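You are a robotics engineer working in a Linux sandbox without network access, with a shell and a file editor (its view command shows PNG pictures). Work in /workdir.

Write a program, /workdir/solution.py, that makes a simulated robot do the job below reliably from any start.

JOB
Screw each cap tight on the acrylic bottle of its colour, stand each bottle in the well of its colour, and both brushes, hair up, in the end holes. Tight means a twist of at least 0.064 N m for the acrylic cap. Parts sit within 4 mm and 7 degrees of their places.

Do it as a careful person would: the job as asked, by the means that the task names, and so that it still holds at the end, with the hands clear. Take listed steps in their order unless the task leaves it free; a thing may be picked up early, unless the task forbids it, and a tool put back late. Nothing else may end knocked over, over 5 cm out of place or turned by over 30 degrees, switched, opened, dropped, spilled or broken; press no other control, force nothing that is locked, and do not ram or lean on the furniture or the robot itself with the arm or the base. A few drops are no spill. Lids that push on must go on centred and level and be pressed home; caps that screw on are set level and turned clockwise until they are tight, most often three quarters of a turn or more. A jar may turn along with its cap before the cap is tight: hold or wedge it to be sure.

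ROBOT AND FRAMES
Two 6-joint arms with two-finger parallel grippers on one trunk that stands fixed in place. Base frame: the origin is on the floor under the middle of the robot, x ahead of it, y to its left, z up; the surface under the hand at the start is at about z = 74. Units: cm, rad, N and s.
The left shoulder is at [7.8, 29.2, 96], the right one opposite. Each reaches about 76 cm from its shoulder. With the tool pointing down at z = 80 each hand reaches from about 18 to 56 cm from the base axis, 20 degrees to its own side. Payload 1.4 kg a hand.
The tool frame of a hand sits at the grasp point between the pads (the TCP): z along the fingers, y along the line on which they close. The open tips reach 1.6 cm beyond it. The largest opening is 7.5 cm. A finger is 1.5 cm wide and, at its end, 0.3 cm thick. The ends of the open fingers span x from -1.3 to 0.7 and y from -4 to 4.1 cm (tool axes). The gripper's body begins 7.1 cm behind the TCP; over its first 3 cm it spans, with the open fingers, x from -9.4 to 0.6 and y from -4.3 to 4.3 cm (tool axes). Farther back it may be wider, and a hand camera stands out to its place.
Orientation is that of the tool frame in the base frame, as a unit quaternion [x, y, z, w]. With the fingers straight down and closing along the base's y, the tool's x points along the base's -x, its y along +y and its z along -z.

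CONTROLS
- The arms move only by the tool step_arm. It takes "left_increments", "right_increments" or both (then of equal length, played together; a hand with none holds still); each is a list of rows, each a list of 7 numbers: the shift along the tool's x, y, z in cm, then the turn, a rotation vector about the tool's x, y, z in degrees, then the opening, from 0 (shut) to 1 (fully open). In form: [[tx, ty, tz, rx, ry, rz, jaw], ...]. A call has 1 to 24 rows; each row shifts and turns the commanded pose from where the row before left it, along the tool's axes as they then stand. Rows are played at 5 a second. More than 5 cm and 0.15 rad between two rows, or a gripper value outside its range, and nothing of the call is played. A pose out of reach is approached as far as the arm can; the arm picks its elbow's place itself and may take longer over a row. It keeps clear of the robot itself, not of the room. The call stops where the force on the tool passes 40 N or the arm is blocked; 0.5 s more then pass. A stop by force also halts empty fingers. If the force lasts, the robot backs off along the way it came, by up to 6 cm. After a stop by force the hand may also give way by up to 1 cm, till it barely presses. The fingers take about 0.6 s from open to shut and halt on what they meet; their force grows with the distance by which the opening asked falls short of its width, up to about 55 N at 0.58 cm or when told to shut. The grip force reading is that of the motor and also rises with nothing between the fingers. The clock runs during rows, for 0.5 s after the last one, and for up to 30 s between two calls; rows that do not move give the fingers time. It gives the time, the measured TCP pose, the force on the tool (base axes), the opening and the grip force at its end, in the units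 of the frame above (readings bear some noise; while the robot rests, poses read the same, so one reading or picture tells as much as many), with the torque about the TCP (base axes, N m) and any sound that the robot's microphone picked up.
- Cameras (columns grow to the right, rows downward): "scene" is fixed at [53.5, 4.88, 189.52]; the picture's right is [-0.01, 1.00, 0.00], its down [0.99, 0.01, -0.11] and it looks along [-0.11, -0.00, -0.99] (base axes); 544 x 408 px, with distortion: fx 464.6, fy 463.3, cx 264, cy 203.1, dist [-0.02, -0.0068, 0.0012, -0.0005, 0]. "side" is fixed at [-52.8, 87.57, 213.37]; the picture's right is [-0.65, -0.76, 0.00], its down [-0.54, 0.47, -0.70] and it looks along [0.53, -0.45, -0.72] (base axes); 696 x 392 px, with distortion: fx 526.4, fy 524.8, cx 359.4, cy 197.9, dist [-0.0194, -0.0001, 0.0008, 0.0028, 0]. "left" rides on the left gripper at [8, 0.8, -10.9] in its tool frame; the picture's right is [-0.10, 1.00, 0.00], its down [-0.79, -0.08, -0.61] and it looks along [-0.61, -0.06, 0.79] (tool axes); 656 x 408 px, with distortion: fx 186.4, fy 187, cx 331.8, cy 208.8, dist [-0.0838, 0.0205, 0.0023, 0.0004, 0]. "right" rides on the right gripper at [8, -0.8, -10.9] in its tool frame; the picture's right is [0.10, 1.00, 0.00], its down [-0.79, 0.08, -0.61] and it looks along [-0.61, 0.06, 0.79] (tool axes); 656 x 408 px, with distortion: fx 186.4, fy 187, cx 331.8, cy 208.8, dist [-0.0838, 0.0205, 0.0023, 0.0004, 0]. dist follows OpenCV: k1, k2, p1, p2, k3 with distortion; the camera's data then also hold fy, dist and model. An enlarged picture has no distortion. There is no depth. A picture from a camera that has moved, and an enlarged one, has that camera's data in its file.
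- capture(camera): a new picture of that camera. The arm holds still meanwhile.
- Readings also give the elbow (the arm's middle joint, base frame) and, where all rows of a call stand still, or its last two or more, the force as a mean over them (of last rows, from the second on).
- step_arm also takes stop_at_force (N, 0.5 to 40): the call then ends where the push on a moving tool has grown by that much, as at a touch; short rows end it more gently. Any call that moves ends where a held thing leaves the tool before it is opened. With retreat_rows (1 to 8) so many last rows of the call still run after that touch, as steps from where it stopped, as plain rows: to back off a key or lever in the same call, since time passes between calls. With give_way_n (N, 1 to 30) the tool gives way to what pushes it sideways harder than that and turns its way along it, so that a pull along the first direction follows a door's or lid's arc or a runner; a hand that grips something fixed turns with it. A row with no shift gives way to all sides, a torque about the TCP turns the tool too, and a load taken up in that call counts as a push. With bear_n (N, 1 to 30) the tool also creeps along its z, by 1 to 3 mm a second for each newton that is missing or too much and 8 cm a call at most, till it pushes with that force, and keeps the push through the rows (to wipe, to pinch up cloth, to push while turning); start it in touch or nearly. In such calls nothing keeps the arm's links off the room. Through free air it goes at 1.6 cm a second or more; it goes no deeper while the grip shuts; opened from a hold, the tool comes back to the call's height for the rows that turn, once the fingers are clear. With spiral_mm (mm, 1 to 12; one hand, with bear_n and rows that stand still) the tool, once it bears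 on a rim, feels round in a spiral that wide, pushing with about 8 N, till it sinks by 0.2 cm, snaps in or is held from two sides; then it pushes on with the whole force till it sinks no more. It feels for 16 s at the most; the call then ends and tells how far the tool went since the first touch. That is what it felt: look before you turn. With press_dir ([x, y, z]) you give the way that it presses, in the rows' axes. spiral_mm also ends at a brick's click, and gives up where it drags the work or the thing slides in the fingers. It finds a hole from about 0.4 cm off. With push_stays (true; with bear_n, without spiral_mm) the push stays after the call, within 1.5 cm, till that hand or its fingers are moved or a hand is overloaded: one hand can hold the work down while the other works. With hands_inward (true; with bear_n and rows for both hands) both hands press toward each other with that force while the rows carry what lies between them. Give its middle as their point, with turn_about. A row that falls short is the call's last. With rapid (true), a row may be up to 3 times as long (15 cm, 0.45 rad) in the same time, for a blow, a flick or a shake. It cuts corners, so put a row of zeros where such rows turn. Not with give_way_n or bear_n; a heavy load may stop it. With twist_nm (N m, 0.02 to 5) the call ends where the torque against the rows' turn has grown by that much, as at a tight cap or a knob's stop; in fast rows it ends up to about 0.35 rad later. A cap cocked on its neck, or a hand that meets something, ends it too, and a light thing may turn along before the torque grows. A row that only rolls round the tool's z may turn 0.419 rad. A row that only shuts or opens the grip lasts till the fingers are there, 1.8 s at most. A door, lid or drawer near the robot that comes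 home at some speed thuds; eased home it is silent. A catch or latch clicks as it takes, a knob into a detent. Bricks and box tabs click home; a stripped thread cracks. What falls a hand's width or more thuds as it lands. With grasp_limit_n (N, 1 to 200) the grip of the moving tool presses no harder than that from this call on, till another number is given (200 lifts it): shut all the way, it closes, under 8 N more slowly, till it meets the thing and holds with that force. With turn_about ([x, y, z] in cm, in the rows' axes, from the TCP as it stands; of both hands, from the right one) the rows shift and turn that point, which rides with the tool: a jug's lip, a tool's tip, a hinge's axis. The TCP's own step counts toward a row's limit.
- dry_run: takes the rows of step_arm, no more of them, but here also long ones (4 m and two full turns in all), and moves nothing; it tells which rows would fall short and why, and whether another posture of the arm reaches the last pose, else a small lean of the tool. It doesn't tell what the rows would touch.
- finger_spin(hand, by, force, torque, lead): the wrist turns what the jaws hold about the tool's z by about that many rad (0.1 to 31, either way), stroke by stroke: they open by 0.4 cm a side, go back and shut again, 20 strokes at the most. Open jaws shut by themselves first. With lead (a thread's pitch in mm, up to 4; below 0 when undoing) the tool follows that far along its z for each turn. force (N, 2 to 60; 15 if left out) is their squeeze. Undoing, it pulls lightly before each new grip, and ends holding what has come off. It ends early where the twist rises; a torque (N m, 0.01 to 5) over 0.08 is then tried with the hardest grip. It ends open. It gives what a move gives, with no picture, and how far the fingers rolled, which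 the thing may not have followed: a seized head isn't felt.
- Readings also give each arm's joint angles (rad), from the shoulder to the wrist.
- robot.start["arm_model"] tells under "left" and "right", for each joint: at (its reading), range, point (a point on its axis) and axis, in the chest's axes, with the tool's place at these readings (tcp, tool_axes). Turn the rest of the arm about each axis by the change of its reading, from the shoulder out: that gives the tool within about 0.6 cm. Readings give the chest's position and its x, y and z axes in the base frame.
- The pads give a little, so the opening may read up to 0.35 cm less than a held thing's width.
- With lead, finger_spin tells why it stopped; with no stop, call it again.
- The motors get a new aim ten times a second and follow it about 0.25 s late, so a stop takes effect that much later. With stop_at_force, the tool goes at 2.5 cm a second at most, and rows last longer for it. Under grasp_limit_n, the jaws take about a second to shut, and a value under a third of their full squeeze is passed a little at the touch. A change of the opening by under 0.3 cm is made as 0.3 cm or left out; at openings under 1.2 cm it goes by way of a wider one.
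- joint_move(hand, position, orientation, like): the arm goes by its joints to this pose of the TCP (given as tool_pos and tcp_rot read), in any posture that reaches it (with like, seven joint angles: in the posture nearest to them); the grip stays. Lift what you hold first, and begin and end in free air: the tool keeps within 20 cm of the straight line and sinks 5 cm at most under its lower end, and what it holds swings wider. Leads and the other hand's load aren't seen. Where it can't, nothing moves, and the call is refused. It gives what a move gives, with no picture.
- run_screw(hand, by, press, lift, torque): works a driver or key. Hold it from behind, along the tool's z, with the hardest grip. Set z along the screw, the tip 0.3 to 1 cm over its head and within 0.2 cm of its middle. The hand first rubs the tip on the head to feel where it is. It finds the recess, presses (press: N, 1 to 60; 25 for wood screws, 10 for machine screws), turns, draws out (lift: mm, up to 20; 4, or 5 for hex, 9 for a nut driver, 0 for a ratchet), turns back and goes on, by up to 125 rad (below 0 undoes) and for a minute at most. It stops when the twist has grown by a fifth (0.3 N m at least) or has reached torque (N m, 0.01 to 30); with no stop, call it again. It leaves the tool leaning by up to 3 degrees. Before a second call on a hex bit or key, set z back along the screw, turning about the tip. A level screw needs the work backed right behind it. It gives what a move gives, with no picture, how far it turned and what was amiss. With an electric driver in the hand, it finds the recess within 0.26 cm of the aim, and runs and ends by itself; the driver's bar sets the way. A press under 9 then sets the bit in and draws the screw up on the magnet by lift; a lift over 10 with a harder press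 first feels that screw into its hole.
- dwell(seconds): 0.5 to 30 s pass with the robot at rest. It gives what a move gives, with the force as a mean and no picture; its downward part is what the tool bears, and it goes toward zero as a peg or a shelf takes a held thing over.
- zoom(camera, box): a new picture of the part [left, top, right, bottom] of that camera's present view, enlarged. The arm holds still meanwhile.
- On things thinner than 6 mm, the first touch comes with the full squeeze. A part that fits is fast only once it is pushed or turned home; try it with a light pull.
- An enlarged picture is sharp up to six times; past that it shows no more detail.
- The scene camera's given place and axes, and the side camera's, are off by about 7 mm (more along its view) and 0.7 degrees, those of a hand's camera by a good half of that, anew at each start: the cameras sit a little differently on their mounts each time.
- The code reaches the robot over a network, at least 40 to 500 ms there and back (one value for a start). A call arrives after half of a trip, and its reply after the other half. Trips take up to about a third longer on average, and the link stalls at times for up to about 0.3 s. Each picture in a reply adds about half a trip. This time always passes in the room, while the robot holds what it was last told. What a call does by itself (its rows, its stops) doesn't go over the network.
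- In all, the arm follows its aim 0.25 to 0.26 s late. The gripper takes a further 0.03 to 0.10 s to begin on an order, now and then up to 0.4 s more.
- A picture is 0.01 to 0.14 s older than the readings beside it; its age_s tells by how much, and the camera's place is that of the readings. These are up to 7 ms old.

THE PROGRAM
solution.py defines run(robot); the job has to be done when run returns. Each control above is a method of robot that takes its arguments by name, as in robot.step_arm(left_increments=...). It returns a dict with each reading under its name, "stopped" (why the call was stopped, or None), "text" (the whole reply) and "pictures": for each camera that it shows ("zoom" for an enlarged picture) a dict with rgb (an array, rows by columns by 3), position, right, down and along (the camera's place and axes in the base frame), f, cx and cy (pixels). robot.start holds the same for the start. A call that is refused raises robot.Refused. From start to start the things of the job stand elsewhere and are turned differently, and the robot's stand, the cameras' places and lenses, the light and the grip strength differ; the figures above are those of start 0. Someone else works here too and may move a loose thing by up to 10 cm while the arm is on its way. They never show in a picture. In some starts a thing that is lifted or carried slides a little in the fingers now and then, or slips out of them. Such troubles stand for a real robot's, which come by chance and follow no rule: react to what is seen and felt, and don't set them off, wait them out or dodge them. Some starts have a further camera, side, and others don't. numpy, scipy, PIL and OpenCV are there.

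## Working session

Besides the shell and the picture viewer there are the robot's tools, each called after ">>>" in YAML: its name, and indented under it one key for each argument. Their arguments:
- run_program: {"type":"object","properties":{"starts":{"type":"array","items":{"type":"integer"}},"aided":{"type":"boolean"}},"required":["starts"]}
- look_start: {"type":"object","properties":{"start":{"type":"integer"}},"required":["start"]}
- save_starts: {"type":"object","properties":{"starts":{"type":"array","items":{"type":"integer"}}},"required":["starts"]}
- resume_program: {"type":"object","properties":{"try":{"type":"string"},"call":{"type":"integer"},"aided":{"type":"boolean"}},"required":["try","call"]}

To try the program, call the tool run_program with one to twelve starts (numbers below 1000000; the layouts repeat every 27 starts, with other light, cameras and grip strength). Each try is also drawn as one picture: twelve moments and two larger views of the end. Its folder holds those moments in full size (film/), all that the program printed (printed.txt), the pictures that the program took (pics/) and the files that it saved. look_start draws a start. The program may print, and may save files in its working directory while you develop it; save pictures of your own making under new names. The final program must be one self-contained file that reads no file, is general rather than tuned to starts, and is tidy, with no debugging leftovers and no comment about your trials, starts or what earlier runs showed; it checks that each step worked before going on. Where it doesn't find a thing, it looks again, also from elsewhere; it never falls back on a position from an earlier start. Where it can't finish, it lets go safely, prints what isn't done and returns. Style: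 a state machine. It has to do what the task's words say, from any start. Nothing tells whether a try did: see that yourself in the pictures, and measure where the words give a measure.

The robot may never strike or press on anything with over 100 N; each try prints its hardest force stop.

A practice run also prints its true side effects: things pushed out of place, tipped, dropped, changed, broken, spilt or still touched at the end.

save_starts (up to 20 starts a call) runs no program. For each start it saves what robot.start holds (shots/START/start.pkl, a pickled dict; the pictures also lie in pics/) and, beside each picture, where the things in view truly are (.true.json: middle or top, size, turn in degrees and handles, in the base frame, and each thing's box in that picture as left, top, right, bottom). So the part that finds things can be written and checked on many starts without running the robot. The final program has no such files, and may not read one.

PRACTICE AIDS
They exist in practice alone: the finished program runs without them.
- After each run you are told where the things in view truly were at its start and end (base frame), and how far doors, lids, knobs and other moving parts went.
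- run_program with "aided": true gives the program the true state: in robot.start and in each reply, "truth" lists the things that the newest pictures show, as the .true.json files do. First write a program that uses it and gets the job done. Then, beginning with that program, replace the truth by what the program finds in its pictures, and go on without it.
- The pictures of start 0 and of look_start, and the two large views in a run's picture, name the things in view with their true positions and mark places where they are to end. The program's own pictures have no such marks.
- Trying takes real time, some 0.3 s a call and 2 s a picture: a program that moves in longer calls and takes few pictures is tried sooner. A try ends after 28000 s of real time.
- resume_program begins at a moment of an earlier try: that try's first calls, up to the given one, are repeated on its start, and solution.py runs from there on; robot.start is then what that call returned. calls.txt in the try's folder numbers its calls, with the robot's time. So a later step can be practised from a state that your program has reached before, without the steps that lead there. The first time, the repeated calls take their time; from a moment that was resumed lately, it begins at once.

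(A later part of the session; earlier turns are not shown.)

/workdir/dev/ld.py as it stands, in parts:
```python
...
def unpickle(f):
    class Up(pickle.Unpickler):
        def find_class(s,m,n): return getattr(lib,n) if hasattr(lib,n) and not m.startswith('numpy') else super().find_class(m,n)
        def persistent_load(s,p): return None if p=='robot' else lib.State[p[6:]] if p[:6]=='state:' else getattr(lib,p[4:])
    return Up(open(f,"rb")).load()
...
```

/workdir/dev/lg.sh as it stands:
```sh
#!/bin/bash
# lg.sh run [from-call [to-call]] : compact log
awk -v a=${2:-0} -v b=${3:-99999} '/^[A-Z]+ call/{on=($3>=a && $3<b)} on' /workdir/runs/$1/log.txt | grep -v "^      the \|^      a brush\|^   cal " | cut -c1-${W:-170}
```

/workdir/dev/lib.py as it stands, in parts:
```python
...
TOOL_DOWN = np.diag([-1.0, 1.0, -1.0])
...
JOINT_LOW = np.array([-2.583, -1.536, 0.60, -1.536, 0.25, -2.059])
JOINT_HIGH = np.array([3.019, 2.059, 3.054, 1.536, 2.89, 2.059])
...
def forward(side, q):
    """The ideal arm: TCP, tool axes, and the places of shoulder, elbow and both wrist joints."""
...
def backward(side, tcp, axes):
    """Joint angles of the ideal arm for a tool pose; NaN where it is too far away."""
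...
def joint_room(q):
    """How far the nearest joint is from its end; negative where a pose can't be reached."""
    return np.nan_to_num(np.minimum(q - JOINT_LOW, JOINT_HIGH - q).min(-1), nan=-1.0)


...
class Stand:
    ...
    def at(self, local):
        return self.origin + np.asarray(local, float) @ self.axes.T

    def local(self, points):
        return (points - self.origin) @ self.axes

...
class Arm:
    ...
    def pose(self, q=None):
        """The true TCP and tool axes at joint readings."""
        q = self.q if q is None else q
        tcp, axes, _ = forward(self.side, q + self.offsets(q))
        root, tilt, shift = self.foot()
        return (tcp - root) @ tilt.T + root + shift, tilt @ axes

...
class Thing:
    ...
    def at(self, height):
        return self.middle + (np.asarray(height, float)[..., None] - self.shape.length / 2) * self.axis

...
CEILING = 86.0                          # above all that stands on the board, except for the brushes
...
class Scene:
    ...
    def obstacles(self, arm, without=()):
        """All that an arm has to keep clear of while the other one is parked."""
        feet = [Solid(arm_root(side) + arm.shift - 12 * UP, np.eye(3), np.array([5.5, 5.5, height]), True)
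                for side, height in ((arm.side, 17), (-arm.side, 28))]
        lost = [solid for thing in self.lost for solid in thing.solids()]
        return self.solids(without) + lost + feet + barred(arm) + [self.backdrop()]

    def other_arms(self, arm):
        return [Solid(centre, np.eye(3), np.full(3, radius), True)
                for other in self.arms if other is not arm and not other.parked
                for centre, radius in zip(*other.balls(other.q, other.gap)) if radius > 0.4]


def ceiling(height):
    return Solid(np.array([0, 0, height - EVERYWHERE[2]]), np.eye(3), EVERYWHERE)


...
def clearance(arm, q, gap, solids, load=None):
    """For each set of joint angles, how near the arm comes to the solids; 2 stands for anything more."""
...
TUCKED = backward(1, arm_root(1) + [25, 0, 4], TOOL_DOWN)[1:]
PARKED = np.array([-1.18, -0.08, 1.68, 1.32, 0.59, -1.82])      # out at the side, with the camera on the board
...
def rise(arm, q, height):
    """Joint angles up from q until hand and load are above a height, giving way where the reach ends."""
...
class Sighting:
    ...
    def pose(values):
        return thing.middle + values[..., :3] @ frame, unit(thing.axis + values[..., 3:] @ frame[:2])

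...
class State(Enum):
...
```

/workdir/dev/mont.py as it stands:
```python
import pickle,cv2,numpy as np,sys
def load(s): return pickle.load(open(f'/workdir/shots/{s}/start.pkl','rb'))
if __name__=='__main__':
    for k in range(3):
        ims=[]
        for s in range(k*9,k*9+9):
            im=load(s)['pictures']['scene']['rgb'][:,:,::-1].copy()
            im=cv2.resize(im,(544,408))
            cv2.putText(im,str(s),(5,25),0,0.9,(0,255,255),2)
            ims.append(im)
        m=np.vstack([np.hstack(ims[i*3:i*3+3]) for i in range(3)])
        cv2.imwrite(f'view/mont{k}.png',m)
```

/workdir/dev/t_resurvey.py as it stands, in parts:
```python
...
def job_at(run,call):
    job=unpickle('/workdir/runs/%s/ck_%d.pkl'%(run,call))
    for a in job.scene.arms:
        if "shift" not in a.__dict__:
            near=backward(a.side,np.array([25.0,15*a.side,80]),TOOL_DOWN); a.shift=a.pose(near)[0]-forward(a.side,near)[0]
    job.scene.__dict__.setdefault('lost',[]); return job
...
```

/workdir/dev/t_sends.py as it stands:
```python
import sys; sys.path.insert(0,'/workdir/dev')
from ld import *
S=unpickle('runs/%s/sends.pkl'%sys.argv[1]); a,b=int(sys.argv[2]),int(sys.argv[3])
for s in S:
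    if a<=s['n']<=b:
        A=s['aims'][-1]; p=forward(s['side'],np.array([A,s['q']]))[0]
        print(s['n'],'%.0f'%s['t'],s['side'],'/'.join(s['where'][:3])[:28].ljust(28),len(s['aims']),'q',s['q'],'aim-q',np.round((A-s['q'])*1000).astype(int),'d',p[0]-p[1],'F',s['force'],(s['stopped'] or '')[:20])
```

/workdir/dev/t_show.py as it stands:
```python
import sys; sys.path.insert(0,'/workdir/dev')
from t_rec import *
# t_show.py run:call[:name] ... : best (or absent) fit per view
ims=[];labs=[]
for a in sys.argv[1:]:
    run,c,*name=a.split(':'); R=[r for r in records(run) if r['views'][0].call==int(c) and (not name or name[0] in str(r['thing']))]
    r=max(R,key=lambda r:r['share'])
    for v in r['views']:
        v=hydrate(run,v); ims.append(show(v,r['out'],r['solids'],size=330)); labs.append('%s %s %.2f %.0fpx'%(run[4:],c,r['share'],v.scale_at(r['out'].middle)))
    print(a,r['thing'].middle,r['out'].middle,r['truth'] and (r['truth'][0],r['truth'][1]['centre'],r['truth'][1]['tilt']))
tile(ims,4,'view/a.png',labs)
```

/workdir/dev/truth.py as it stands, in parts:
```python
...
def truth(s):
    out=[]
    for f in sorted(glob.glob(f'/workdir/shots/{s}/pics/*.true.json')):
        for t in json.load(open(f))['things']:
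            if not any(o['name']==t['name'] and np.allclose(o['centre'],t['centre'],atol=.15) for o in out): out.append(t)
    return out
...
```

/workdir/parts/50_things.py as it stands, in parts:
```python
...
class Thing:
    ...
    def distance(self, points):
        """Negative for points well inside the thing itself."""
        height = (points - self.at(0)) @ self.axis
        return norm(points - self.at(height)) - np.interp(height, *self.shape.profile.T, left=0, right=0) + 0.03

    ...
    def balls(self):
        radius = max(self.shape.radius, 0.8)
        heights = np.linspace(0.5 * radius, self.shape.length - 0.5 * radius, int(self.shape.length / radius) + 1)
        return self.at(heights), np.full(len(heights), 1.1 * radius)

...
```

```bash
cd /workdir; W=220 dev/lg.sh 030_start60 1335 1378 | grep -v "stops so far" | head -70; python3 dev/t_sends.py 030_start60 1355 1380
```

```text
CHOOSE call 1346 t 2431 cpu 244 
PICK call 1346 t 2431 cpu 244 a brush left cost 10.29 lean 21 held -75 from [21.12  8.84 76.22] -> [38.12 23.83 75.2 ] 
      fit #1351 brush L19.50 sp 0.15 share 1.00 n 50/50 paint 0.96 d [-0.12 -0.02  0.08] err [-0.03  0.11  0.  ] tilt 89.8/90
      settle 0.03/0.09 n1352
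      closed gap 0.96 off [-0.05 -0.04 -0.03]
PLACE call 1353 t 2445 cpu 245 
      fit #1356 brush L19.50 sp 0.10 share 0.97 n 33/34+36/37 paint 0.92 d [-0.08 -0.12 -0.18] err [-0.17  0.12 -0.16] tilt 0.7/1
      fit #1356 brush L19.50 sp 0.40 share 1.00 n 36/36+37/37 paint 0.93 d [-0.07 -0.19 -0.21] err [-0.17  0.05 -0.19] tilt 0.6/1
      fit #1356 brush L19.50 sp 0.50 share 1.00 n 37/37+37/37 paint 0.93 d [-0.08 -0.19 -0.21] err [-0.17  0.05 -0.19] tilt 0.6/1
    load [ 0.46 -0.14  0.91] [-0.97  0.   -0.26] slid 0.26
      fit #1359 brush L19.50 sp 0.10 share 0.99 n 38/38+30/31 paint 0.86 d [-0.01 -0.05  0.02] err [-0.2   0.09 -0.1 ] tilt 1.0/1
      fit #1359 brush L19.50 sp 0.40 share 0.99 n 38/38+30/31 paint 0.86 d [-0.01 -0.06  0.03] err [-0.2   0.08 -0.1 ] tilt 1.1/1
      fit #1359 brush L19.50 sp 0.50 share 0.97 n 38/38+29/31 paint 0.86 d [-0.01 -0.06  0.03] err [-0.21  0.08 -0.09] tilt 1.0/1
    load [ 0.43 -0.18  0.93] [-0.97 -0.   -0.26] slid 0.1
      stand #1359 (array([-0.18,  0.05, -0.05]), np.float64(0.19))
      settle 0.05/0.07 n1362
      down push 0: off [-0.06  0.05 -0.17] F [-1.7 -1.5  3.1]
      down push 0: off [-0.03  0.01 -0.15] F [0.9 1.1 1.9]
      down push 0: off [-0.08 -0.02 -0.13] F [-0.7  0.5  4.1]
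      down push 0: off [-0.04  0.09 -0.18] F [-0.8  0.5  3.1]
      down push 0: off [-0.01  0.06 -0.14] F [-1.3  0.5  4.4]
      down push 0: off [-0.06 -0.04 -0.13] F [ 2.4  1.5 -0.7]
      down push 0: off [-0.11 -0.01 -0.14] F [0.8 0.  4.4]
      down push 0: off [-0.   -0.05  0.16] F [ 0.7 -1.   1.6]
      fit #1373 brush L19.50 sp 0.25 share 0.93 n 25/27 paint 0.92 d [-0.17  0.11  0.06] err [-0.17  0.01  0.11] tilt 0.8/2
    placed a brush [37.86 23.84 75.26] home ([38.0, 23.4, 84.9], -17.0, 2) None
CHOOSE call 1373 t 2476 cpu 246 
VERIFY call 1373 t 2476 cpu 246 
  !!! Trouble('no free way for the left arm') 
RECOVER call 1373 t 2476 cpu 246 
SURVEY call 1374 t 2477 cpu 246 
  !!! Trouble('no free way for the left arm') 
RECOVER call 1374 t 2477 cpu 246 
SURVEY call 1375 t 2478 cpu 246 
  !!! Trouble('no free way for the left arm') 
RECOVER call 1375 t 2478 cpu 246 
SURVEY call 1376 t 2479 cpu 246 
  !!! Trouble('no free way for the left arm') 
RECOVER call 1376 t 2479 cpu 246 
SURVEY call 1377 t 2480 cpu 246 
  !!! Trouble('no free way for the left arm') 
RECOVER call 1377 t 2480 cpu 247 
1355 2454 1 follow/travel/move           16 q [-0.17 -0.36  2.67 -0.29  0.68 -0.43] aim-q [ -3  -1   5 -18 -12  -4] d [ 0.03 -0.04  0.2 ] F [ 1.3 -1.2  3.3] 
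1358 2456 1 follow/travel/move           5 q [-0.18 -0.23  2.78 -0.53  0.68 -0.41] aim-q [ 4 -4 -1 -7 -3  0] d [ 0.07 -0.16  0.28] F [-2.1 -1.8  1.1] 
1361 2459 1 follow/glide/poise           4 q [-0.19 -0.18  2.81 -0.6   0.67 -0.43] aim-q [ -1  -1   3 -11  -8  -7] d [ 0.01 -0.06  0.16] F [-0.7 -0.9  3.9] 
1362 2460 1 settle/poise/lower           3 q [-0.19 -0.19  2.81 -0.6   0.67 -0.42] aim-q [  0  -2   2 -11  -8  -8] d [ 0.03 -0.08  0.21] F [ 3.3 -0.9 -1.7] 
1363 2462 1 follow/glide/sink            4 q [-0.19 -0.14  2.82 -0.67  0.66 -0.42] aim-q [ 3 -4  2 -8 -1  2] d [ 0.02 -0.1   0.18] F [-1.7 -1.5  3.1] 
1364 2463 1 follow/glide/sink            4 q [-0.19 -0.09  2.84 -0.73  0.67 -0.42] aim-q [  3  -1   2 -10   9   1] d [0.11 0.04 0.09] F [0.9 1.1 1.9] 
1365 2465 1 follow/glide/sink            4 q [-0.19 -0.05  2.85 -0.78  0.67 -0.42] aim-q [  1   4   3 -20   7   8] d [0.13 0.05 0.06] F [-0.7  0.5  4.1] 
1366 2466 1 follow/glide/sink            4 q [-0.19  0.01  2.86 -0.85  0.67 -0.42] aim-q [  3  -1   6 -21  -1   8] d [-0.   -0.11  0.18] F [-0.8  0.5  3.1] 
1367 2468 1 follow/glide/sink            4 q [-0.19  0.07  2.87 -0.92  0.67 -0.42] aim-q [  6  -1   6 -18  12  -3] d [ 0.07 -0.01  0.08] F [-1.3  0.5  4.4] 
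1368 2470 1 follow/glide/sink            4 q [-0.19  0.12  2.88 -0.98  0.67 -0.42] aim-q [  2   1   5 -17  12  -6] d [0.14 0.11 0.08] F [ 2.4  1.5 -0.7] 
1369 2471 1 follow/glide/sink            4 q [-0.19  0.19  2.89 -1.06  0.67 -0.43] aim-q [ 2  0 -1 -7 10  3] d [0.17 0.07 0.08] F [0.8 0.  4.4] 
1370 2473 1 follow/glide/sink            4 q [-0.19  0.25  2.89 -1.14  0.67 -0.41] aim-q [ 4  4  0  2 15  3] d [ 0.02  0.06 -0.21] F [ 0.7 -1.   1.6] 
1371 2474 1 grip/let_go/place            2 q [-0.19  0.25  2.89 -1.14  0.67 -0.42] aim-q [ 2  2  2  1 11  3] d [-0.03  0.04 -0.17] F [-2.9 -0.3  3.1] 
1372 2476 1 follow/glide/let_go          6 q [-0.32  0.1   2.94 -0.94  0.55 -0.52] aim-q [  1  -1   1  13  -9 -12] d [-0.2  -0.17 -0.1 ] F [ 3.9 -1.7 -4.6] 
```

View /workdir/runs/030_start60/film.png

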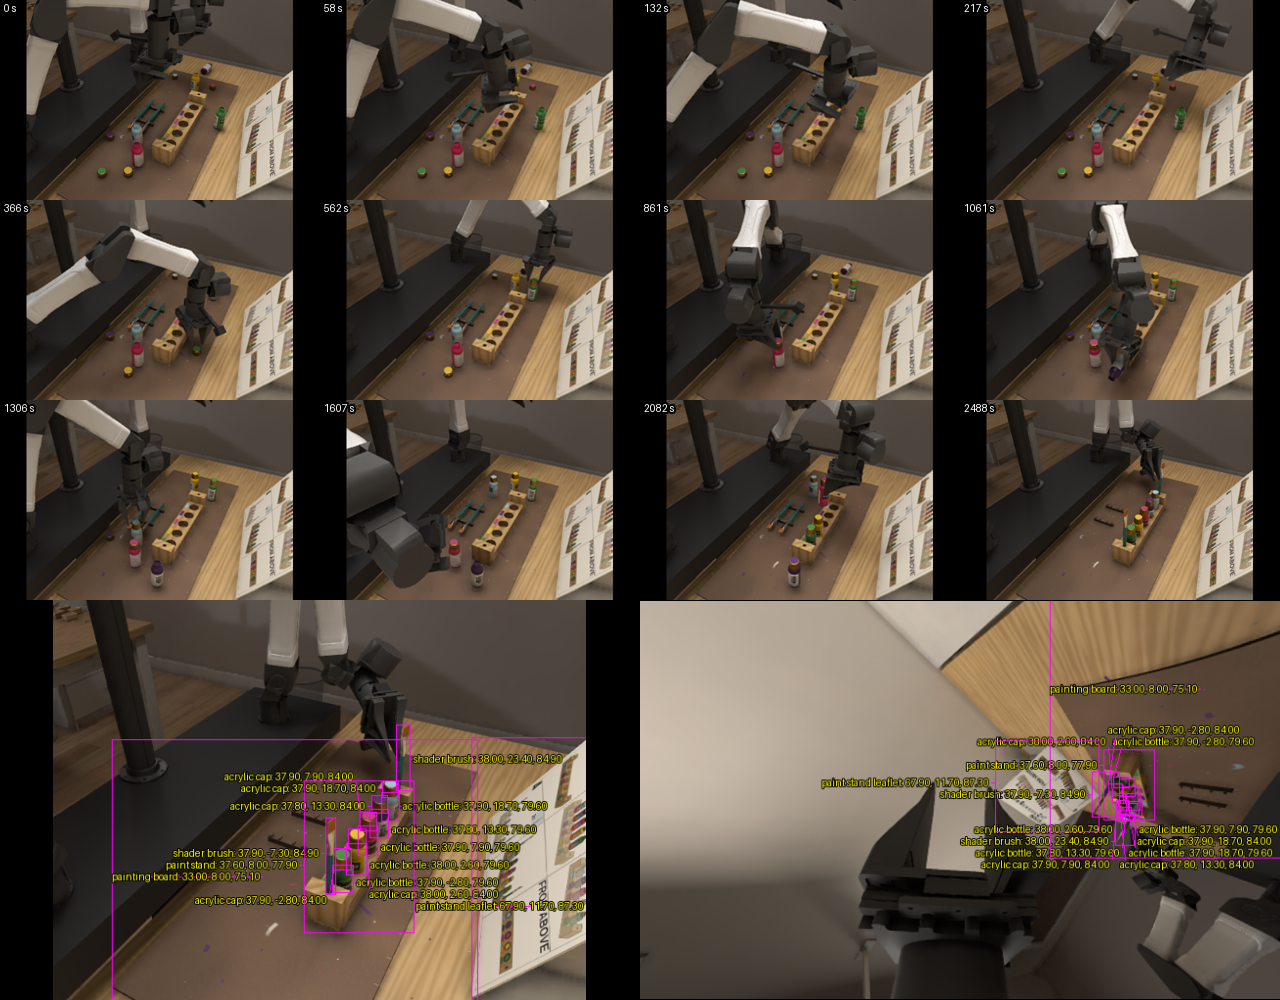

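```bash
cd /workdir; cat > /tmp/a.py <<'E'
import sys; sys.path.insert(0,'/workdir/dev')
from t_resurvey import *
job=job_at('030_start60',1373); sc=job.scene; arm=job.worker.arms[0]
print(arm.q,arm.pose(),joint_room(arm.q),arm.opening,JOINT_LOW,JOINT_HIGH)
solids=sc.obstacles(arm)+sc.other_arms(arm)
print(clearance(arm,np.array([arm.q,PARKED]),arm.opening,solids))
for extra in (0,2,5,9,13):
    up,down=rise(arm,arm.q,CEILING+extra),rise(arm,PARKED,CEILING+extra)
    print(extra,up is None)
    if up is None: continue
    print(arm.pose(up)[0][[0,-1]],clearance(arm,up,arm.opening,solids))
    tucked = [np.append(q[0], TUCKED + [-0.02 * extra, 0, 0, 0, 0]) for q in (up[-1], down[-1])]
    for stations in ([up[-1], down[-1]], [up[-1], (tucked[0] + tucked[1]) / 2, down[-1]],[up[-1], *tucked, down[-1]]):
        over = np.vstack([np.linspace(a, b, 30) for a, b in zip(stations, stations[1:])])
        c=clearance(arm, over, arm.opening, solids + [ceiling(CEILING - 1.5)], arm.load)
        k=c.argmin()
        print('   ',c[0],c.min(),k,[ (np.round(s.centre,1)) for s in solids+[ceiling(CEILING-1.5)] if clearance(arm,over[k],arm.opening,[s])<1])
E
python3 /tmp/a.py
```

```text
[-0.32  0.1   2.94 -0.94  0.55 -0.52] (array([35.23, 26.88, 86.48]), array([[-0.18,  0.7 ,  0.69],
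       [ 0.17,  0.71, -0.68],
       [-0.97,  0.  , -0.25]])) 0.11831798454462206 1.8599999999999999 [-2.58 -1.54  0.6  -1.54  0.25 -2.06] [3.02 2.06 3.05 1.54 2.89 2.06]
[0.79 2.  ]
0 False
[[35.23 26.88 86.48]
 [35.23 26.88 94.41]] [ 0.79  0.36 -0.04 -0.14  0.62  1.36  1.62  1.63  1.63]
    1.50000050356538 1.50000050356538 0 []
    1.50000050356538 1.50000050356538 0 []
    1.50000050356538 1.4284985692833851 1 []
2 False
[[35.23 26.88 86.48]
 [35.23 26.88 96.41]] [ 0.79  0.36 -0.04 -0.13  0.62  1.36  1.62  1.63  1.63  1.64  1.64]
    1.643331872941975 1.643331872941975 0 []
    1.643331872941975 1.643331872941975 0 []
    1.643331872941975 1.4994906898860862 2 []
5 False
[[35.23 26.88 86.48]
 [35.23 26.88 99.41]] [ 0.79  0.36 -0.04 -0.13  0.63  1.37  1.62  1.63  1.63  1.64  1.64  1.86  2.    2.  ]
    2.0 2.0 0 []
    2.0 2.0 0 []
    2.0 2.0 0 []
9 False
[[ 35.23  26.88  86.48]
 [ 35.23  26.88 103.41]] [ 0.79  0.36 -0.04 -0.13  0.63  1.37  1.62  1.63  1.63  1.64  1.64  1.86  2.    2.    2.    2.    2.    2.  ]
    2.0 2.0 0 []
    2.0 2.0 0 []
    2.0 2.0 0 []
13 False
[[ 35.23  26.88  86.48]
 [ 35.23  26.88 107.41]] [ 0.79  0.36 -0.04 -0.13  0.63  1.38  1.62  1.63  1.63  1.64  1.64  1.86  2.    2.    2.    2.    2.    2.    2.    2.    2.    2.  ]
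    2.0 2.0 0 []
    2.0 2.0 0 []
    2.0 2.0 0 []
```

```bash
cd /workdir; cat >> /tmp/a.py <<'E'
up=rise(arm,arm.q,CEILING)
for s in solids:
    c=clearance(arm,up,arm.opening,[s])
    if c.min()<1:
        print(s.centre,s.half,c)
        ce,r=arm.balls(up[c.argmin()],arm.opening); d=s.distance(ce)-r; print(ce[d.argmin()],r[d.argmin()],d.argmin(),len(r))
E
python3 /tmp/a.py | tail -8; sed -n 1,155p parts/50_things.py
```

```text
13 False
[[ 35.23  26.88  86.48]
 [ 35.23  26.88 107.41]] [ 0.79  0.36 -0.04 -0.13  0.63  1.38  1.62  1.63  1.63  1.64  1.64  1.86  2.    2.    2.    2.    2.    2.    2.    2.    2.    2.  ]
    2.0 2.0 0 []
    2.0 2.0 0 []
    2.0 2.0 0 []
[ 5.95 30.72 83.88] [ 5.5  5.5 17. ] [ 0.79  0.36 -0.04 -0.14  0.62  1.36  2.    2.    2.  ]
[ 15.71  33.27 105.74] 5.0 93 98
# ------------------------------------------------------------------ things


class Shape:
    """A solid of revolution. Places on it are given as (height above its foot, radius)."""

    def __init__(self, name, profile, lines, bodies, painted, grips, rim=None):
        self.name, self.profile, self.bodies = name, np.array(profile), bodies
        self.painted = np.array(painted)        # places, each with the range of sines of elevation from which it shows
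        self.rim = rim                          # the height of the cap's rim, if it is a bottle with its cap on
        self.length, self.radius = self.profile.max(0)
        self.grips = np.array(grips)            # height on the shape, depth along the tool's z, width, cost
        steps = np.diff(self.profile, axis=0)
        normals = unit(np.stack([-steps[:, 1], steps[:, 0]], 1))
        sides = [(*(corner + part * step), step[1] / step[0], way)
                 for corner, step in zip(self.profile, steps) if step[0] > 0.25 and corner[1] + step[1] > 0
                 for count in [int(step[0] / (0.2 + 0.04 * self.length)) + 1]
                 for part in (np.arange(count) + 0.5) / count for way in (-1, 1)]
        rims = [(*corner, *before, *after, corner[0] in lines, angle)
                for corner, before, after in zip(self.profile[1:], normals, normals[1:])
                if corner[0] in lines or dot(before, after) < 0.97
                for angle in np.linspace(0, 2 * np.pi, int(10 + 14 * corner[1]), endpoint=False)]
        self.sides, self.rims = np.array(sides).T, np.array(rims).T

    def outline(self, middle, axis, eye):
        """Points on the silhouette and on lines of the surface, their tangents, and which ones face the eye."""
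        middle, axis = middle[..., None, :], axis[..., None, :]
        foot = middle - axis * self.length / 2
        above = dot(eye - foot, axis)
        aside = eye - foot - above[..., None] * axis
        height, radius, slope, way = self.sides
        cosine = (radius + slope * (above - height)) / np.maximum(norm(aside), 1e-3)
        sine = way * np.sqrt(np.maximum(1 - cosine ** 2, 0))
        out = cosine.clip(-1, 1)[..., None] * unit(aside) + sine[..., None] * np.cross(axis, unit(aside))
        sides = foot + height[:, None] * axis + radius[:, None] * out, axis + slope[:, None] * out, np.abs(cosine) < 0.9

        height, radius, up_1, out_1, up_2, out_2, line, angle = self.rims
        first, second = across(axis)
        cosine, sine = np.cos(angle)[:, None], np.sin(angle)[:, None]
        out = cosine * first + sine * second
        up, outward = above - height, dot(aside, out) - radius
        faces_1, faces_2 = up_1 * up + out_1 * outward, up_2 * up + out_2 * outward
        seen = (faces_1 * faces_2 < 0) | ((line > 0) & (np.minimum(faces_1, faces_2) > 0.25 * np.hypot(up, outward)))
        rims = foot + height[:, None] * axis + radius[:, None] * out, cosine * second - sine * first, seen
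        return tuple(np.concatenate(pair, -1 if pair[0].dtype == bool else -2) for pair in zip(sides, rims))

    def paint_points(self, middle, axis, eye):
        """Points on the coloured parts, and which of them face the eye."""
        middle, axis = middle[..., None, :], axis[..., None, :]
        height, radius, lowest, highest = np.repeat(self.painted, 3, 0).T
        angle, elevation = np.tile([-1.0, 0, 1], len(self.painted))[:, None], dot(unit(eye - middle), axis)
        toward = unit(eye - middle - dot(eye - middle, axis)[..., None] * axis)
        out = np.cos(angle) * toward + np.sin(angle) * np.cross(axis, toward)
        return (middle + (height - self.length / 2)[:, None] * axis + radius[:, None] * out,
                (elevation >= lowest) & (elevation <= highest))


BODY_PROFILE = [(0, 0), (0, 1.5), (0.3, 1.75), (6.4, 1.75), (6.95, 1.63), (7.4, 1.32), (7.68, 0.97)]
CAP_PROFILE = [(0, 0), (0, 1.41), (1.4, 1.41), (1.95, 1.35), (2.1, 1.21), (2.11, 1.16), (2.12, 0)]
BODY_PAINT = [(0.4, 1.75, -1, -0.05), (6.7, 1.67, -0.3, 1), (7.1, 1.48, -0.1, 1)]
LABEL_HEIGHTS = 0.82, 6.16              # the edges of a bottle's label, which is white on half of its round
CAP_SET, CAP_TIGHT = 8.33, 7.73      # height of a cap's rim on its bottle, at both ends of the thread
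CAP_GRIP, BODY_GRIP = (1.35, 0.9, 2.8, 0), (5.6, 0.7, 3.5, 0)


def bottle_with_cap(rim):
    return Shape("bottle", BODY_PROFILE + [(rim - 0.02, 0.97)] + [(rim + s, r) for s, r in CAP_PROFILE[1:]],
                 lines=[rim + 2.11], bodies=[(0, 7.4, 1.75), (7.4, rim + 2.15, 1.41)],
                 painted=BODY_PAINT + [(rim + 2.12, 0.6, 0.15, 1)],
                 grips=[(rim + 1.2, 0.9, 2.8, 0), BODY_GRIP], rim=rim)


CAP = Shape("cap", CAP_PROFILE, lines=[2.11], bodies=[(0, 2.12, 1.41)],
            painted=[(2.12, 0.6, 0.15, 1), (2.12, -0.6, 0.15, 1)], grips=[CAP_GRIP, (1.5, 1.1, 2.8, 0.4)])
BOTTLE = Shape("bottle", BODY_PROFILE + [(8.8, 0.95), (8.81, 0.81), (8.82, 0)], lines=[8.81],
               bodies=[(0, 7.4, 1.75), (7.4, 8.8, 1.0)], painted=BODY_PAINT, grips=[BODY_GRIP, (4.2, 0.7, 3.5, 0)])
SCREWING = [bottle_with_cap(rim) for rim in np.linspace(CAP_SET, CAP_TIGHT, 4)]
LOOSE, CAPPED = SCREWING[0], SCREWING[-1]
BOTTLES = [BOTTLE, LOOSE, CAPPED]
BRUSH = Shape("brush", [(0, 0), (0.03, 0.15), (0.2, 0.3), (2.5, 0.4), (5, 0.47), (11, 0.53), (13.48, 0.47),
                        (13.5, 0.46), (15, 0.42), (19.5, 0)], lines=[13.48],
              bodies=[(0, 15.5, 0.5), (15.5, 19.5, 0.85)],
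              painted=[(height, 0.15, -1, 1) for height in (0.6, 2, 3.5, 5, 8, 10.5, 12, 13)],
              grips=[(10.0, 0.8, 1.05, 0), (11.0, 0.8, 1.05, 0.1), (8.0, 0.8, 1.05, 0.1), (10.0, 1.3, 1.05, 0.5)])


@dataclass(eq=False)
class Thing:
    """A cap, bottle or brush. Its axis points from its foot to its top; `middle` is None while it is not found."""
    shape: Shape
    paint: int = None                   # the well that its colour belongs to
    middle: np.ndarray = None
    axis: np.ndarray = None
    capping: bool = False               # a bottle's cap has been set on it, but is not yet known to be tight
    turned: float = 0.0                 # rad by which that cap has been turned since
    failures: int = 0

    def __str__(self):
        return "a brush" if self.shape is BRUSH else f"the {self.shape.name} of well {self.paint + 1}"

    def update(self, seen):
        self.shape, self.middle, self.axis = seen.shape, seen.middle, seen.axis

    def looks(self):
        """The shapes that it may have by now."""
        return BOTTLES if self.capping else [self.shape]

    def shaped(self, shape):
        return replace(self, shape=shape).put(self.at(0), self.axis)

    def at(self, height):
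        return self.middle + (np.asarray(height, float)[..., None] - self.shape.length / 2) * self.axis

    def put(self, foot, axis=UP):
        """The thing as it would be with its foot at a place."""
        return replace(self, middle=foot + axis * self.shape.length / 2, axis=axis)

    def carried(self, tcp, axes):
        """A thing given in tool axes, in the base frame."""
        return replace(self, middle=tcp + axes @ self.middle, axis=axes @ self.axis)

    def seen_from(self, tcp, axes):
        return replace(self, middle=(self.middle - tcp) @ axes, axis=self.axis @ axes)

    def tilt(self):
        return angle_between(self.axis, UP)

    def is_askew(self):
        """Whether it is a cap that leans on an edge, and would drop onto its rim on a level place."""
        return self.shape is CAP and 0.1 < self.tilt() < 0.6

    def is_overturned(self):
        return self.shape is CAP and self.tilt() > 1.2

    def righted(self):
        return replace(self, axis=UP) if self.is_askew() else self

    def distance(self, points):
        """Negative for points well inside the thing itself."""
        height = (points - self.at(0)) @ self.axis
        return norm(points - self.at(height)) - np.interp(height, *self.shape.profile.T, left=0, right=0) + 0.03

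    def solids(self, margin=0.0):
        axes = np.column_stack([*across(self.axis), self.axis])
        return [Solid(self.at((low + high) / 2), axes, np.array([radius, radius, (high - low) / 2]) + margin, True)
                for low, high, radius in self.shape.bodies]

    def balls(self):
        radius = max(self.shape.radius, 0.8)
        heights = np.linspace(0.5 * radius, self.shape.length - 0.5 * radius, int(self.shape.length / radius) + 1)
        return self.at(heights), np.full(len(heights), 1.1 * radius)

    def corners(self, margin):
        reach = self.shape.radius + margin
        return np.vstack([cube(end, reach) for end in self.at([self.shape.radius, min(self.shape.length - 1, 14)])])
```

```bash
cd /workdir; W=200 dev/lg.sh 030_start60 0 150 | grep -v "stops so far" | head -70; W=200 dev/lg.sh 030_start60 735 935 | grep -v "stops so far" | grep -v "sp 0.[45]0" | head -70
```

```text
START call 0 t 0 cpu 0 
      stand #6 (array([-0.26, -0.08,  0.  ]), np.float64(0.04))
  !!! Trouble("the right hand's camera doesn't make out the stand") 
RECOVER call 43 t 95 cpu 5 
START call 44 t 96 cpu 5 
      stand #50 (array([-0.26, -0.07,  0.  ]), np.float64(0.07))
SURVEY call 99 t 217 cpu 12 
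      stand #101 (array([-0.01,  0.02, -0.03]), np.float64(0.02))
CHOOSE call 134 t 266 cpu 33 
PICK call 134 t 266 cpu 35 the bottle of well 1 left cost 1.59 lean 0 held 0 from [49.08 16.14 78.95] -> [42.1  32.53 74.6 ] 
      fit #139 bottle L8.82 sp 0.25 share 0.88 n 79/90 paint 0.86 d [0.14 0.07 0.16] err [0.21 0.07 0.16] tilt 0.4/0
      settle 0.07/0.09 n143
      closed gap 3.33 off [ 0.06 -0.16 -0.02]
PLACE call 144 t 301 cpu 35 
      fit #146 bottle L8.82 sp 0.10 share 0.86 n 57/68+39/44 paint 0.80 d [-0.   -0.14  0.07] err [0.16 0.17 0.11] tilt 0.2/0
      fit #146 bottle L8.82 sp 0.40 share 0.88 n 58/67+40/44 paint 0.80 d [-0.07 -0.15  0.18] err [0.09 0.16 0.22] tilt 0.5/0
      fit #146 bottle L8.82 sp 0.50 share 0.86 n 56/67+40/44 paint 0.80 d [-0.07 -0.15  0.19] err [0.09 0.16 0.23] tilt 0.6/0
    load [ 0.16 -0.14  0.4 ] [-0.  0. -1.] slid 0.16
      fit #149 bottle L8.82 sp 0.10 share 0.83 n 56/70+35/39 paint 0.80 d [-0.02  0.03  0.01] err [ 0.07 -0.07  0.05] tilt 0.6/0
      fit #149 bottle L8.82 sp 0.40 share 0.80 n 52/70+35/39 paint 0.80 d [-0.03  0.03  0.02] err [ 0.06 -0.07  0.05] tilt 0.6/0
      fit #149 bottle L8.82 sp 0.50 share 0.84 n 58/70+34/40 paint 0.80 d [-0.02  0.03  0.01] err [ 0.07 -0.07  0.05] tilt 0.6/0
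    load [ 0.19 -0.11  0.39] [-0.  0. -1.] slid 0.04
      settle 0.09/0.20 n152
      down push 0: off [ 0.05 -0.03  0.14] F [-6.9 -0.7  4.7]
      fit #156 bottle L8.82 sp 0.25 share 0.81 n 73/90 paint 0.86 d [-0.06  0.02  0.16] err [0.14 0.02 0.16] tilt 0.6/0
    placed the bottle of well 1 [42.09 32.55 74.76]  ([41.8, 32.0, 79.0], 167.0, 0) None
PLACE call 743 t 1418 cpu 123 
      fit #745 bottle L9.85 sp 0.10 share 0.81 n 64/71+41/58 paint 0.79 d [-0.01 -0.1   0.04] err [ 0.23  0.02 -0.06] tilt 1.8/1
    load [-0.03 -0.1   1.29] [ 0.02 -0.01 -1.  ] slid 0.18
      fit #748 bottle L9.85 sp 0.10 share 0.87 n 66/73+47/57 paint 0.90 d [-0.12 -0.01  0.06] err [ 0.05 -0.03 -0.03] tilt 1.2/1
    load [ 0.08 -0.14  1.24] [ 0.02 -0.01 -1.  ] slid 0.14
      settle 0.10/0.20 n750
      down push 0: off [-0.06  0.07  0.05] F [ 3.5 -1.   8.7]
      fit #754 bottle L9.85 sp 0.25 share 0.83 n 85/102 paint 0.89 d [-0.14  0.03 -0.07] err [-0.05  0.03 -0.07] tilt 0.7/0
    placed the bottle of well 5 [25.91 26.57 74.53]  ([25.9, 26.0, 79.0], -44.0, 0) None
CHOOSE call 754 t 1436 cpu 125 
PICK call 754 t 1436 cpu 129 the cap of well 4 left cost 4.86 lean 9 held 10 from [17.39 -6.85 75.36] -> [24.16 -7.49 74.6 ] 
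      fit #759 cap L2.12 sp 0.25 share 0.05 n 1/19 paint 0.00 d [0.01 0.   0.  ] err [-0.04  0.16  0.06] tilt 0.0/0
      fit #759 cap L2.12 sp 0.80 share 0.00 n 0/19 paint 0.00 d [0. 0. 0.] err [-0.05  0.16  0.06] tilt 0.0/0
      fit #759 cap L2.12 sp 0.25 share 0.37 n 0/19+19/32 paint 0.50 d [-0.02  0.01 -0.01] err [-0.07  0.17  0.05] tilt 0.2/0
  !!! Trouble('the cap of well 4 is not to be seen where it should be') 
RECOVER call 760 t 1447 cpu 129 
SURVEY call 761 t 1449 cpu 129 
      stand #764 (array([-0.04, -0.02, -0.03]), np.float64(0.03))
CHOOSE call 797 t 1502 cpu 140 
PICK call 797 t 1502 cpu 143 the cap of well 4 right cost 3.26 lean 10 held 10 from [17.66 -6.99 75.62] -> [ 40.16 -15.46  82.83] ONTO
      fit #804 cap L2.12 sp 0.25 share 0.19 n 5/26 paint 0.00 d [ 0.14 -0.08  0.  ] err [ 0.34 -0.08  0.06] tilt 0.0/0
      fit #804 cap L2.12 sp 0.80 share 0.12 n 3/26 paint 0.00 d [-1.05 -0.46 -0.04] err [-0.85 -0.45  0.02] tilt 3.2/0
      fit #804 cap L2.12 sp 0.25 share 0.44 n 3/26+31/51 paint 0.50 d [ 0.04 -0.07  0.  ] err [ 0.25 -0.06  0.06] tilt 0.1/0
  !!! Trouble('the cap of well 4 is not to be seen where it should be') 
RECOVER call 805 t 1526 cpu 144 
SURVEY call 806 t 1528 cpu 144 
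      stand #808 (array([-0.05, -0.02, -0.04]), np.float64(0.03))
CHOOSE call 841 t 1579 cpu 154 
PICK call 841 t 1579 cpu 157 the cap of well 4 right cost 4.87 lean 22 held 20 from [17.54 -6.99 75.62] -> [ 32.17 -21.48  74.6 ] 
      fit #848 cap L2.12 sp 0.25 share 0.33 n 21/63 paint 0.86 d [-0.04 -0.24  0.1 ] err [-0.01 -0.15  0.16] tilt 0.3/0
      fit #848 cap L2.12 sp 0.80 share 0.50 n 29/58 paint 0.86 d [-0.12 -0.11  0.28] err [-0.09 -0.01  0.34] tilt 8.8/0
      fit #848 cap L2.12 sp 0.25 share 0.42 n 22/63+25/49 paint 0.90 d [-0.03 -0.24  0.1 ] err [-0.   -0.15  0.16] tilt 0.1/0
  !!! Trouble('the cap of well 4 is not to be seen where it should be') 
RECOVER call 849 t 1602 cpu 157 
SURVEY call 850 t 1604 cpu 157 
      stand #853 (array([-0.05, -0.01, -0.05]), np.float64(0.03))
CHOOSE call 886 t 1655 cpu 167 
PICK call 886 t 1655 cpu 170 the cap of well 4 left cost 5.80 lean 20 held 20 from [17.64 -6.94 75.57] -> [24.16 -7.49 74.6 ] 
      fit #891 cap L2.12 sp 0.25 share 0.41 n 24/58 paint 0.43 d [-0.21 -0.07 -0.01] err [-0.02 -0.01  0.05] tilt 0.1/0
      fit #891 cap L2.12 sp 0.80 share 0.37 n 22/59 paint 0.43 d [-0.17 -0.21  0.06] err [ 0.01 -0.15  0.12] tilt 8.9/0
      fit #891 cap L2.12 sp 0.25 share 0.53 n 22/58+33/46 paint 0.69 d [-0.2  -0.08 -0.01] err [-0.02 -0.02  0.05] tilt 0.2/0
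  !!! Trouble('the cap of well 4 is not to be seen where it should be') 
RECOVER call 892 t 1674 cpu 171 
SURVEY call 893 t 1675 cpu 171 
      stand #896 (array([-0.05, -0.01, -0.05]), np.float64(0.03))
CHOOSE call 929 t 1728 cpu 181 
PICK call 929 t 1728 cpu 185 the cap of well 4 right cost 5.20 lean 24 held 25 from [17.66 -6.93 75.41] -> [ 32.17 -21.48  74.6 ] 
      fit #936 cap L2.12 sp 0.25 share 0.59 n 24/41 paint 0.86 d [-0.14 -0.03 -0.17] err [ 0.07  0.06 -0.11] tilt 0.1/0
      fit #936 cap L2.12 sp 0.80 share 0.76 n 48/63 paint 0.86 d [-0.17 -0.13 -0.33] err [ 0.03 -0.04 -0.27] tilt 6.3/0
      settle 0.05/0.09 n937
      closed gap 2.67 off [ 0.    0.04 -0.05]
```

```bash
cd /workdir; python3 dev/t_show.py 030_start60:759 030_start60:804 030_start60:848 030_start60:891 030_start60:936
```

```text
030_start60:759 [17.41 -6.84 75.66] [17.38 -6.83 75.65] (array([-0.07,  0.17,  0.05]), [17.3, -7.5, 75.6], 0)
030_start60:804 [17.66 -6.99 75.66] [17.7  -7.05 75.66] (array([ 0.25, -0.06,  0.06]), [17.3, -7.5, 75.6], 0)
030_start60:848 [17.48 -6.9  75.66] [17.37 -7.01 75.94] (array([-0.09, -0.01,  0.34]), [17.3, -7.5, 75.6], 0)
030_start60:891 [17.64 -6.94 75.66] [17.44 -7.01 75.65] (array([-0.02, -0.02,  0.05]), [17.3, -7.5, 75.6], 0)
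030_start60:936 [17.66 -6.9  75.66] [17.49 -7.03 75.33] (array([ 0.03, -0.04, -0.27]), [17.3, -7.5, 75.6], 0)
```

View /workdir/view/a.png

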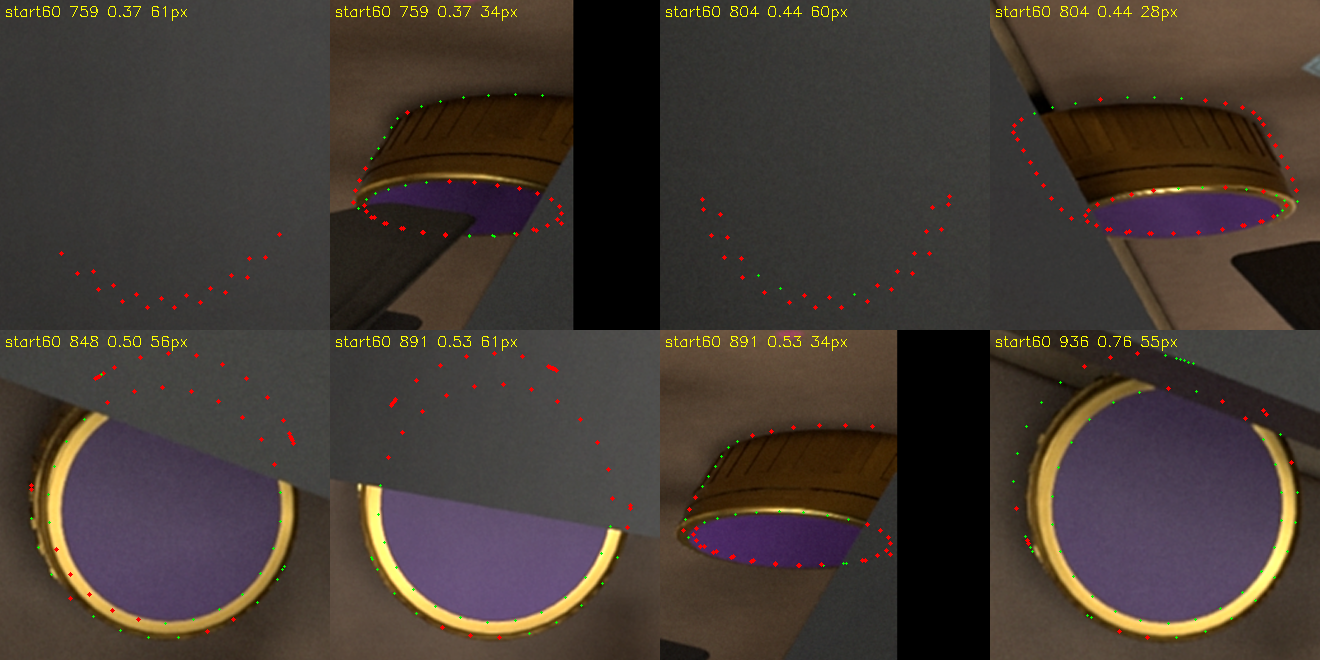

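```bash
cd /workdir; cat dev/truth.py; cat dev/t_bar.py | head -40; cat > /tmp/a.py <<'E'
import sys; sys.path.insert(0,'/workdir/dev')
from t_resurvey import *
import os,re
for run in sorted(glob.glob('runs/030_*')+glob.glob('runs/029_*')+glob.glob('runs/026_*')):
    cks=sorted(int(re.findall(r'ck_(\d+)',f)[0]) for f in glob.glob(run+'/ck_*.pkl'))
    s=int(run.split('start')[1])
    job=None
    for c in cks[1:4]:
        job=unpickle(run+'/ck_%d.pkl'%c)
        job=job if isinstance(job,Job) else [j for j in job if isinstance(j,Job)][0]
        if job.scene.stand is not None and job.state==State.CHOOSE: break
    T=[t for t in truth(s%27) if t['name']=='paint stand'][0]
    st=job.scene.stand; true=Stand(*T['centre'][:2],np.radians(T['yaw']+90))
    p=np.array([15.4,0,84.3]); mine=st.at(true.local(p))-p
    A=job.worker.arms
    sh=[]
    for a in A:
        near=backward(a.side,np.array([25.0,15*a.side,80]),TOOL_DOWN); sh.append(a.pose(near)[0]-forward(a.side,near)[0])
    foot=np.mean([a.errors[6:9] for a in A],0)
    print(run[5:],mine,'shift',np.mean(sh,0)-mine,'foot',foot-mine, 'L/R',sh[0][0].round(1),sh[1][0].round(1))
E
python3 /tmp/a.py
```

```text
import json,glob,numpy as np
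def truth(s):
    out=[]
    for f in sorted(glob.glob(f'/workdir/shots/{s}/pics/*.true.json')):
        for t in json.load(open(f))['things']:
            if not any(o['name']==t['name'] and np.allclose(o['centre'],t['centre'],atol=.15) for o in out): out.append(t)
    return out
if __name__=='__main__':
  for s in range(30):
    T=truth(s)
    print('==',s)
    for n in ['acrylic bottle','acrylic cap','shader brush','paint stand','painting board']:
        print('  ',n[-6:],' '.join('(%g,%g,%g%s%s)'%(*t['centre'],(' y%g'%t['yaw']) if (t['tilt'] or n[:3]!='acr') else '',(' T%g'%t['tilt']) if t['tilt'] else '') for t in T if t['name']==n))
    o=[t for t in T if t['name'] not in ['acrylic bottle','acrylic cap','shader brush','paint stand','painting board']]
    if o: print(o)
import sys,pickle; sys.path.insert(0,'dev')
from lib import *
from mont import load
np.set_printoptions(precision=1,suppress=True)
V={k:View(load(s)['pictures'][c]) for k,(s,c) in enumerate(((0,'side'),(5,'scene'),(1,'scene'),(6,'scene'),(4,'scene'),(8,'scene')))}
def tri(obs):
    r=least_squares(lambda p:np.concatenate([V[k].project(p)-(np.array(u)-[905*(k%2),530*(k//2)])/1.3 for k,u in obs]),[0,0,85.]); print(r.x,r.fun)
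tri([(1,(1040,93)),(2,(63,601))])
tri([(0,(413,407)),(1,(1537,200)),(3,(1162,967)),(5,(1162,1562))])
tri([(0,(485,478)),(4,(163,1356))])
tri([(0,(618,355)),(1,(1308,52)),(3,(1430,905)),(4,(300,1482)),(5,(1442,1533))])
026_start10 [ 1.63  0.4  -0.  ] shift [ 0.1  -0.04 -0.21] foot [ 0.46 -0.02 -0.12] L/R 1.6 1.8
026_start12 [0.19 0.33 0.  ] shift [ 0.04 -0.12 -0.27] foot [ 0.47 -0.01 -0.18] L/R 0.3 0.2Traceback (most recent call last):
  File "/tmp/a.py", line 13, in <module>
    st=job.scene.stand; true=Stand(*T['centre'][:2],np.radians(T['yaw']+90))
       ^^^^^^^^^
AttributeError: 'NoneType' object has no attribute 'scene'
```

```bash
cd /workdir; sed -i 's/^    T=\[t for t in truth/    if job is None: continue\n&/' /tmp/a.py; python3 /tmp/a.py
```

```text
026_start10 [ 1.63  0.4  -0.  ] shift [ 0.1  -0.04 -0.21] foot [ 0.46 -0.02 -0.12] L/R 1.6 1.8
026_start12 [0.19 0.33 0.  ] shift [ 0.04 -0.12 -0.27] foot [ 0.47 -0.01 -0.18] L/R 0.3 0.2
026_start15 [ 0.25  0.99 -0.  ] shift [ 0.06  0.67 -0.29] foot [ 0.23 -0.15 -0.34] L/R 0.2 0.4
026_start17 [ 1.16 -0.65 -0.  ] shift [ 0.31 -0.29 -0.27] foot [ 1.45  0.1  -0.5 ] L/R 1.5 1.4
026_start18 [-0.91  0.01 -0.  ] shift [-0.25  0.22 -0.25] foot [-1.75 -0.14 -0.15] L/R -1.1 -1.2
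026_start19 [-1.4   1.96  0.  ] shift [ 0.02 -0.53 -0.27] foot [ 0.29 -0.26 -0.22] L/R -1.4 -1.3
026_start20 [-0.72 -1.74  0.  ] shift [ 0.2   0.63 -0.37] foot [ 0.02  0.04 -0.4 ] L/R -0.3 -0.8
026_start22 [-2.16 -0.3  -0.  ] shift [ 0.3  -0.46 -0.27] foot [ 1.37  0.17 -0.43] L/R -1.7 -2.0
026_start23 [-0.64  0.41 -0.  ] shift [ 0.04  0.1  -0.11] foot [ 0.41 -0.17 -0.09] L/R -0.3 -0.9
026_start3 [-0.19  0.65  0.  ] shift [-0.04  0.03 -0.2 ] foot [-0.24 -0.03 -0.12] L/R -0.1 -0.3
029_start30 [0.94 0.71 0.  ] shift [-0.17  0.06 -0.14] foot [-0.4  -0.17 -0.01] L/R 0.6 0.9
029_start31 [ 1.15 -0.83 -0.  ] shift [ 0.18  0.26 -0.2 ] foot [ 1.1  -0.02 -0.33] L/R 1.2 1.4
029_start33 [ 0.66 -0.45  0.  ] shift [-0.27  0.22 -0.03] foot [-0.19  0.2   0.1 ] L/R 0.1 0.7
029_start37 [-1.3 -0.4 -0. ] shift [ 0.2  -0.07 -0.24] foot [ 0.56  0.09 -0.18] L/R -1.0 -1.2
029_start41 [-0.57 -0.24 -0.  ] shift [ 0.12 -0.3  -0.21] foot [-0.42 -0.39 -0.14] L/R -0.2 -0.7
029_start43 [-0.71  1.31  0.  ] shift [ 0.23 -0.26 -0.3 ] foot [ 1.31 -0.17 -0.62] L/R -0.6 -0.3
029_start46 [ 0.83 -0.03 -0.  ] shift [-0.14 -0.58 -0.24] foot [ 0.21 -0.08 -0.16] L/R 0.7 0.7
029_start52 [ 0.24  0.44 -0.  ] shift [ 0.09 -0.16 -0.24] foot [-0.51 -0.05 -0.14] L/R 0.4 0.3
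029_start53 [ 0.93 -0.92 -0.  ] shift [ 0.14  0.26 -0.05] foot [ 1.29 -0.41 -0.28] L/R 0.9 1.3
030_start54 [ 0.96 -0.03  0.  ] shift [ 0.04 -0.04 -0.17] foot [ 0.83 -0.14 -0.21] L/R 1.1 0.9
030_start55 [-1.67  1.23  0.  ] shift [ 0.26 -0.01 -0.27] foot [ 0.85 -0.15 -0.23] L/R -1.3 -1.5
030_start56 [-0.65  0.63  0.  ] shift [ 0.2  -0.07 -0.26] foot [ 1.34 -0.02 -0.45] L/R -0.4 -0.5
030_start59 [ 1.36 -1.91 -0.  ] shift [ 0.    0.15 -0.23] foot [-0.37 -0.09 -0.02] L/R 1.0 1.7
030_start60 [0.15 0.5  0.  ] shift [ 0.    0.16 -0.23] foot [-0.1   0.25 -0.39] L/R 0.0 0.3
030_start62 [0.44 0.74 0.  ] shift [ 0.09 -0.04 -0.22] foot [-0.65 -0.01 -0.02] L/R 0.7 0.3
030_start63 [-0.47  0.58 -0.  ] shift [ 0.27  0.22 -0.26] foot [ 0.18 -0.11 -0.16] L/R 0.1 -0.5
030_start64 [-0.61  0.89  0.  ] shift [ 0.11 -0.02 -0.2 ] foot [ 0.45 -0.03 -0.16] L/R -0.6 -0.4
030_start67 [0.67 0.06 0.  ] shift [-0.1  -0.98 -0.2 ] foot [-0.79  0.16 -0.23] L/R 0.3 0.8
030_start75 [-1.87 -0.   -0.  ] shift [ 0.13  0.13 -0.28] foot [ 1.26  0.34 -0.42] L/R -1.9 -1.5
030_start78 [-0.18 -0.68 -0.  ] shift [ 0.06 -0.24 -0.24] foot [-0.24  0.13 -0.27] L/R -0.3 0.0
030_start80 [ 1.9  -0.85 -0.  ] shift [ 0.24  0.15 -0.15] foot [ 1.35 -0.46 -0.48] L/R 2.1 2.2
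```

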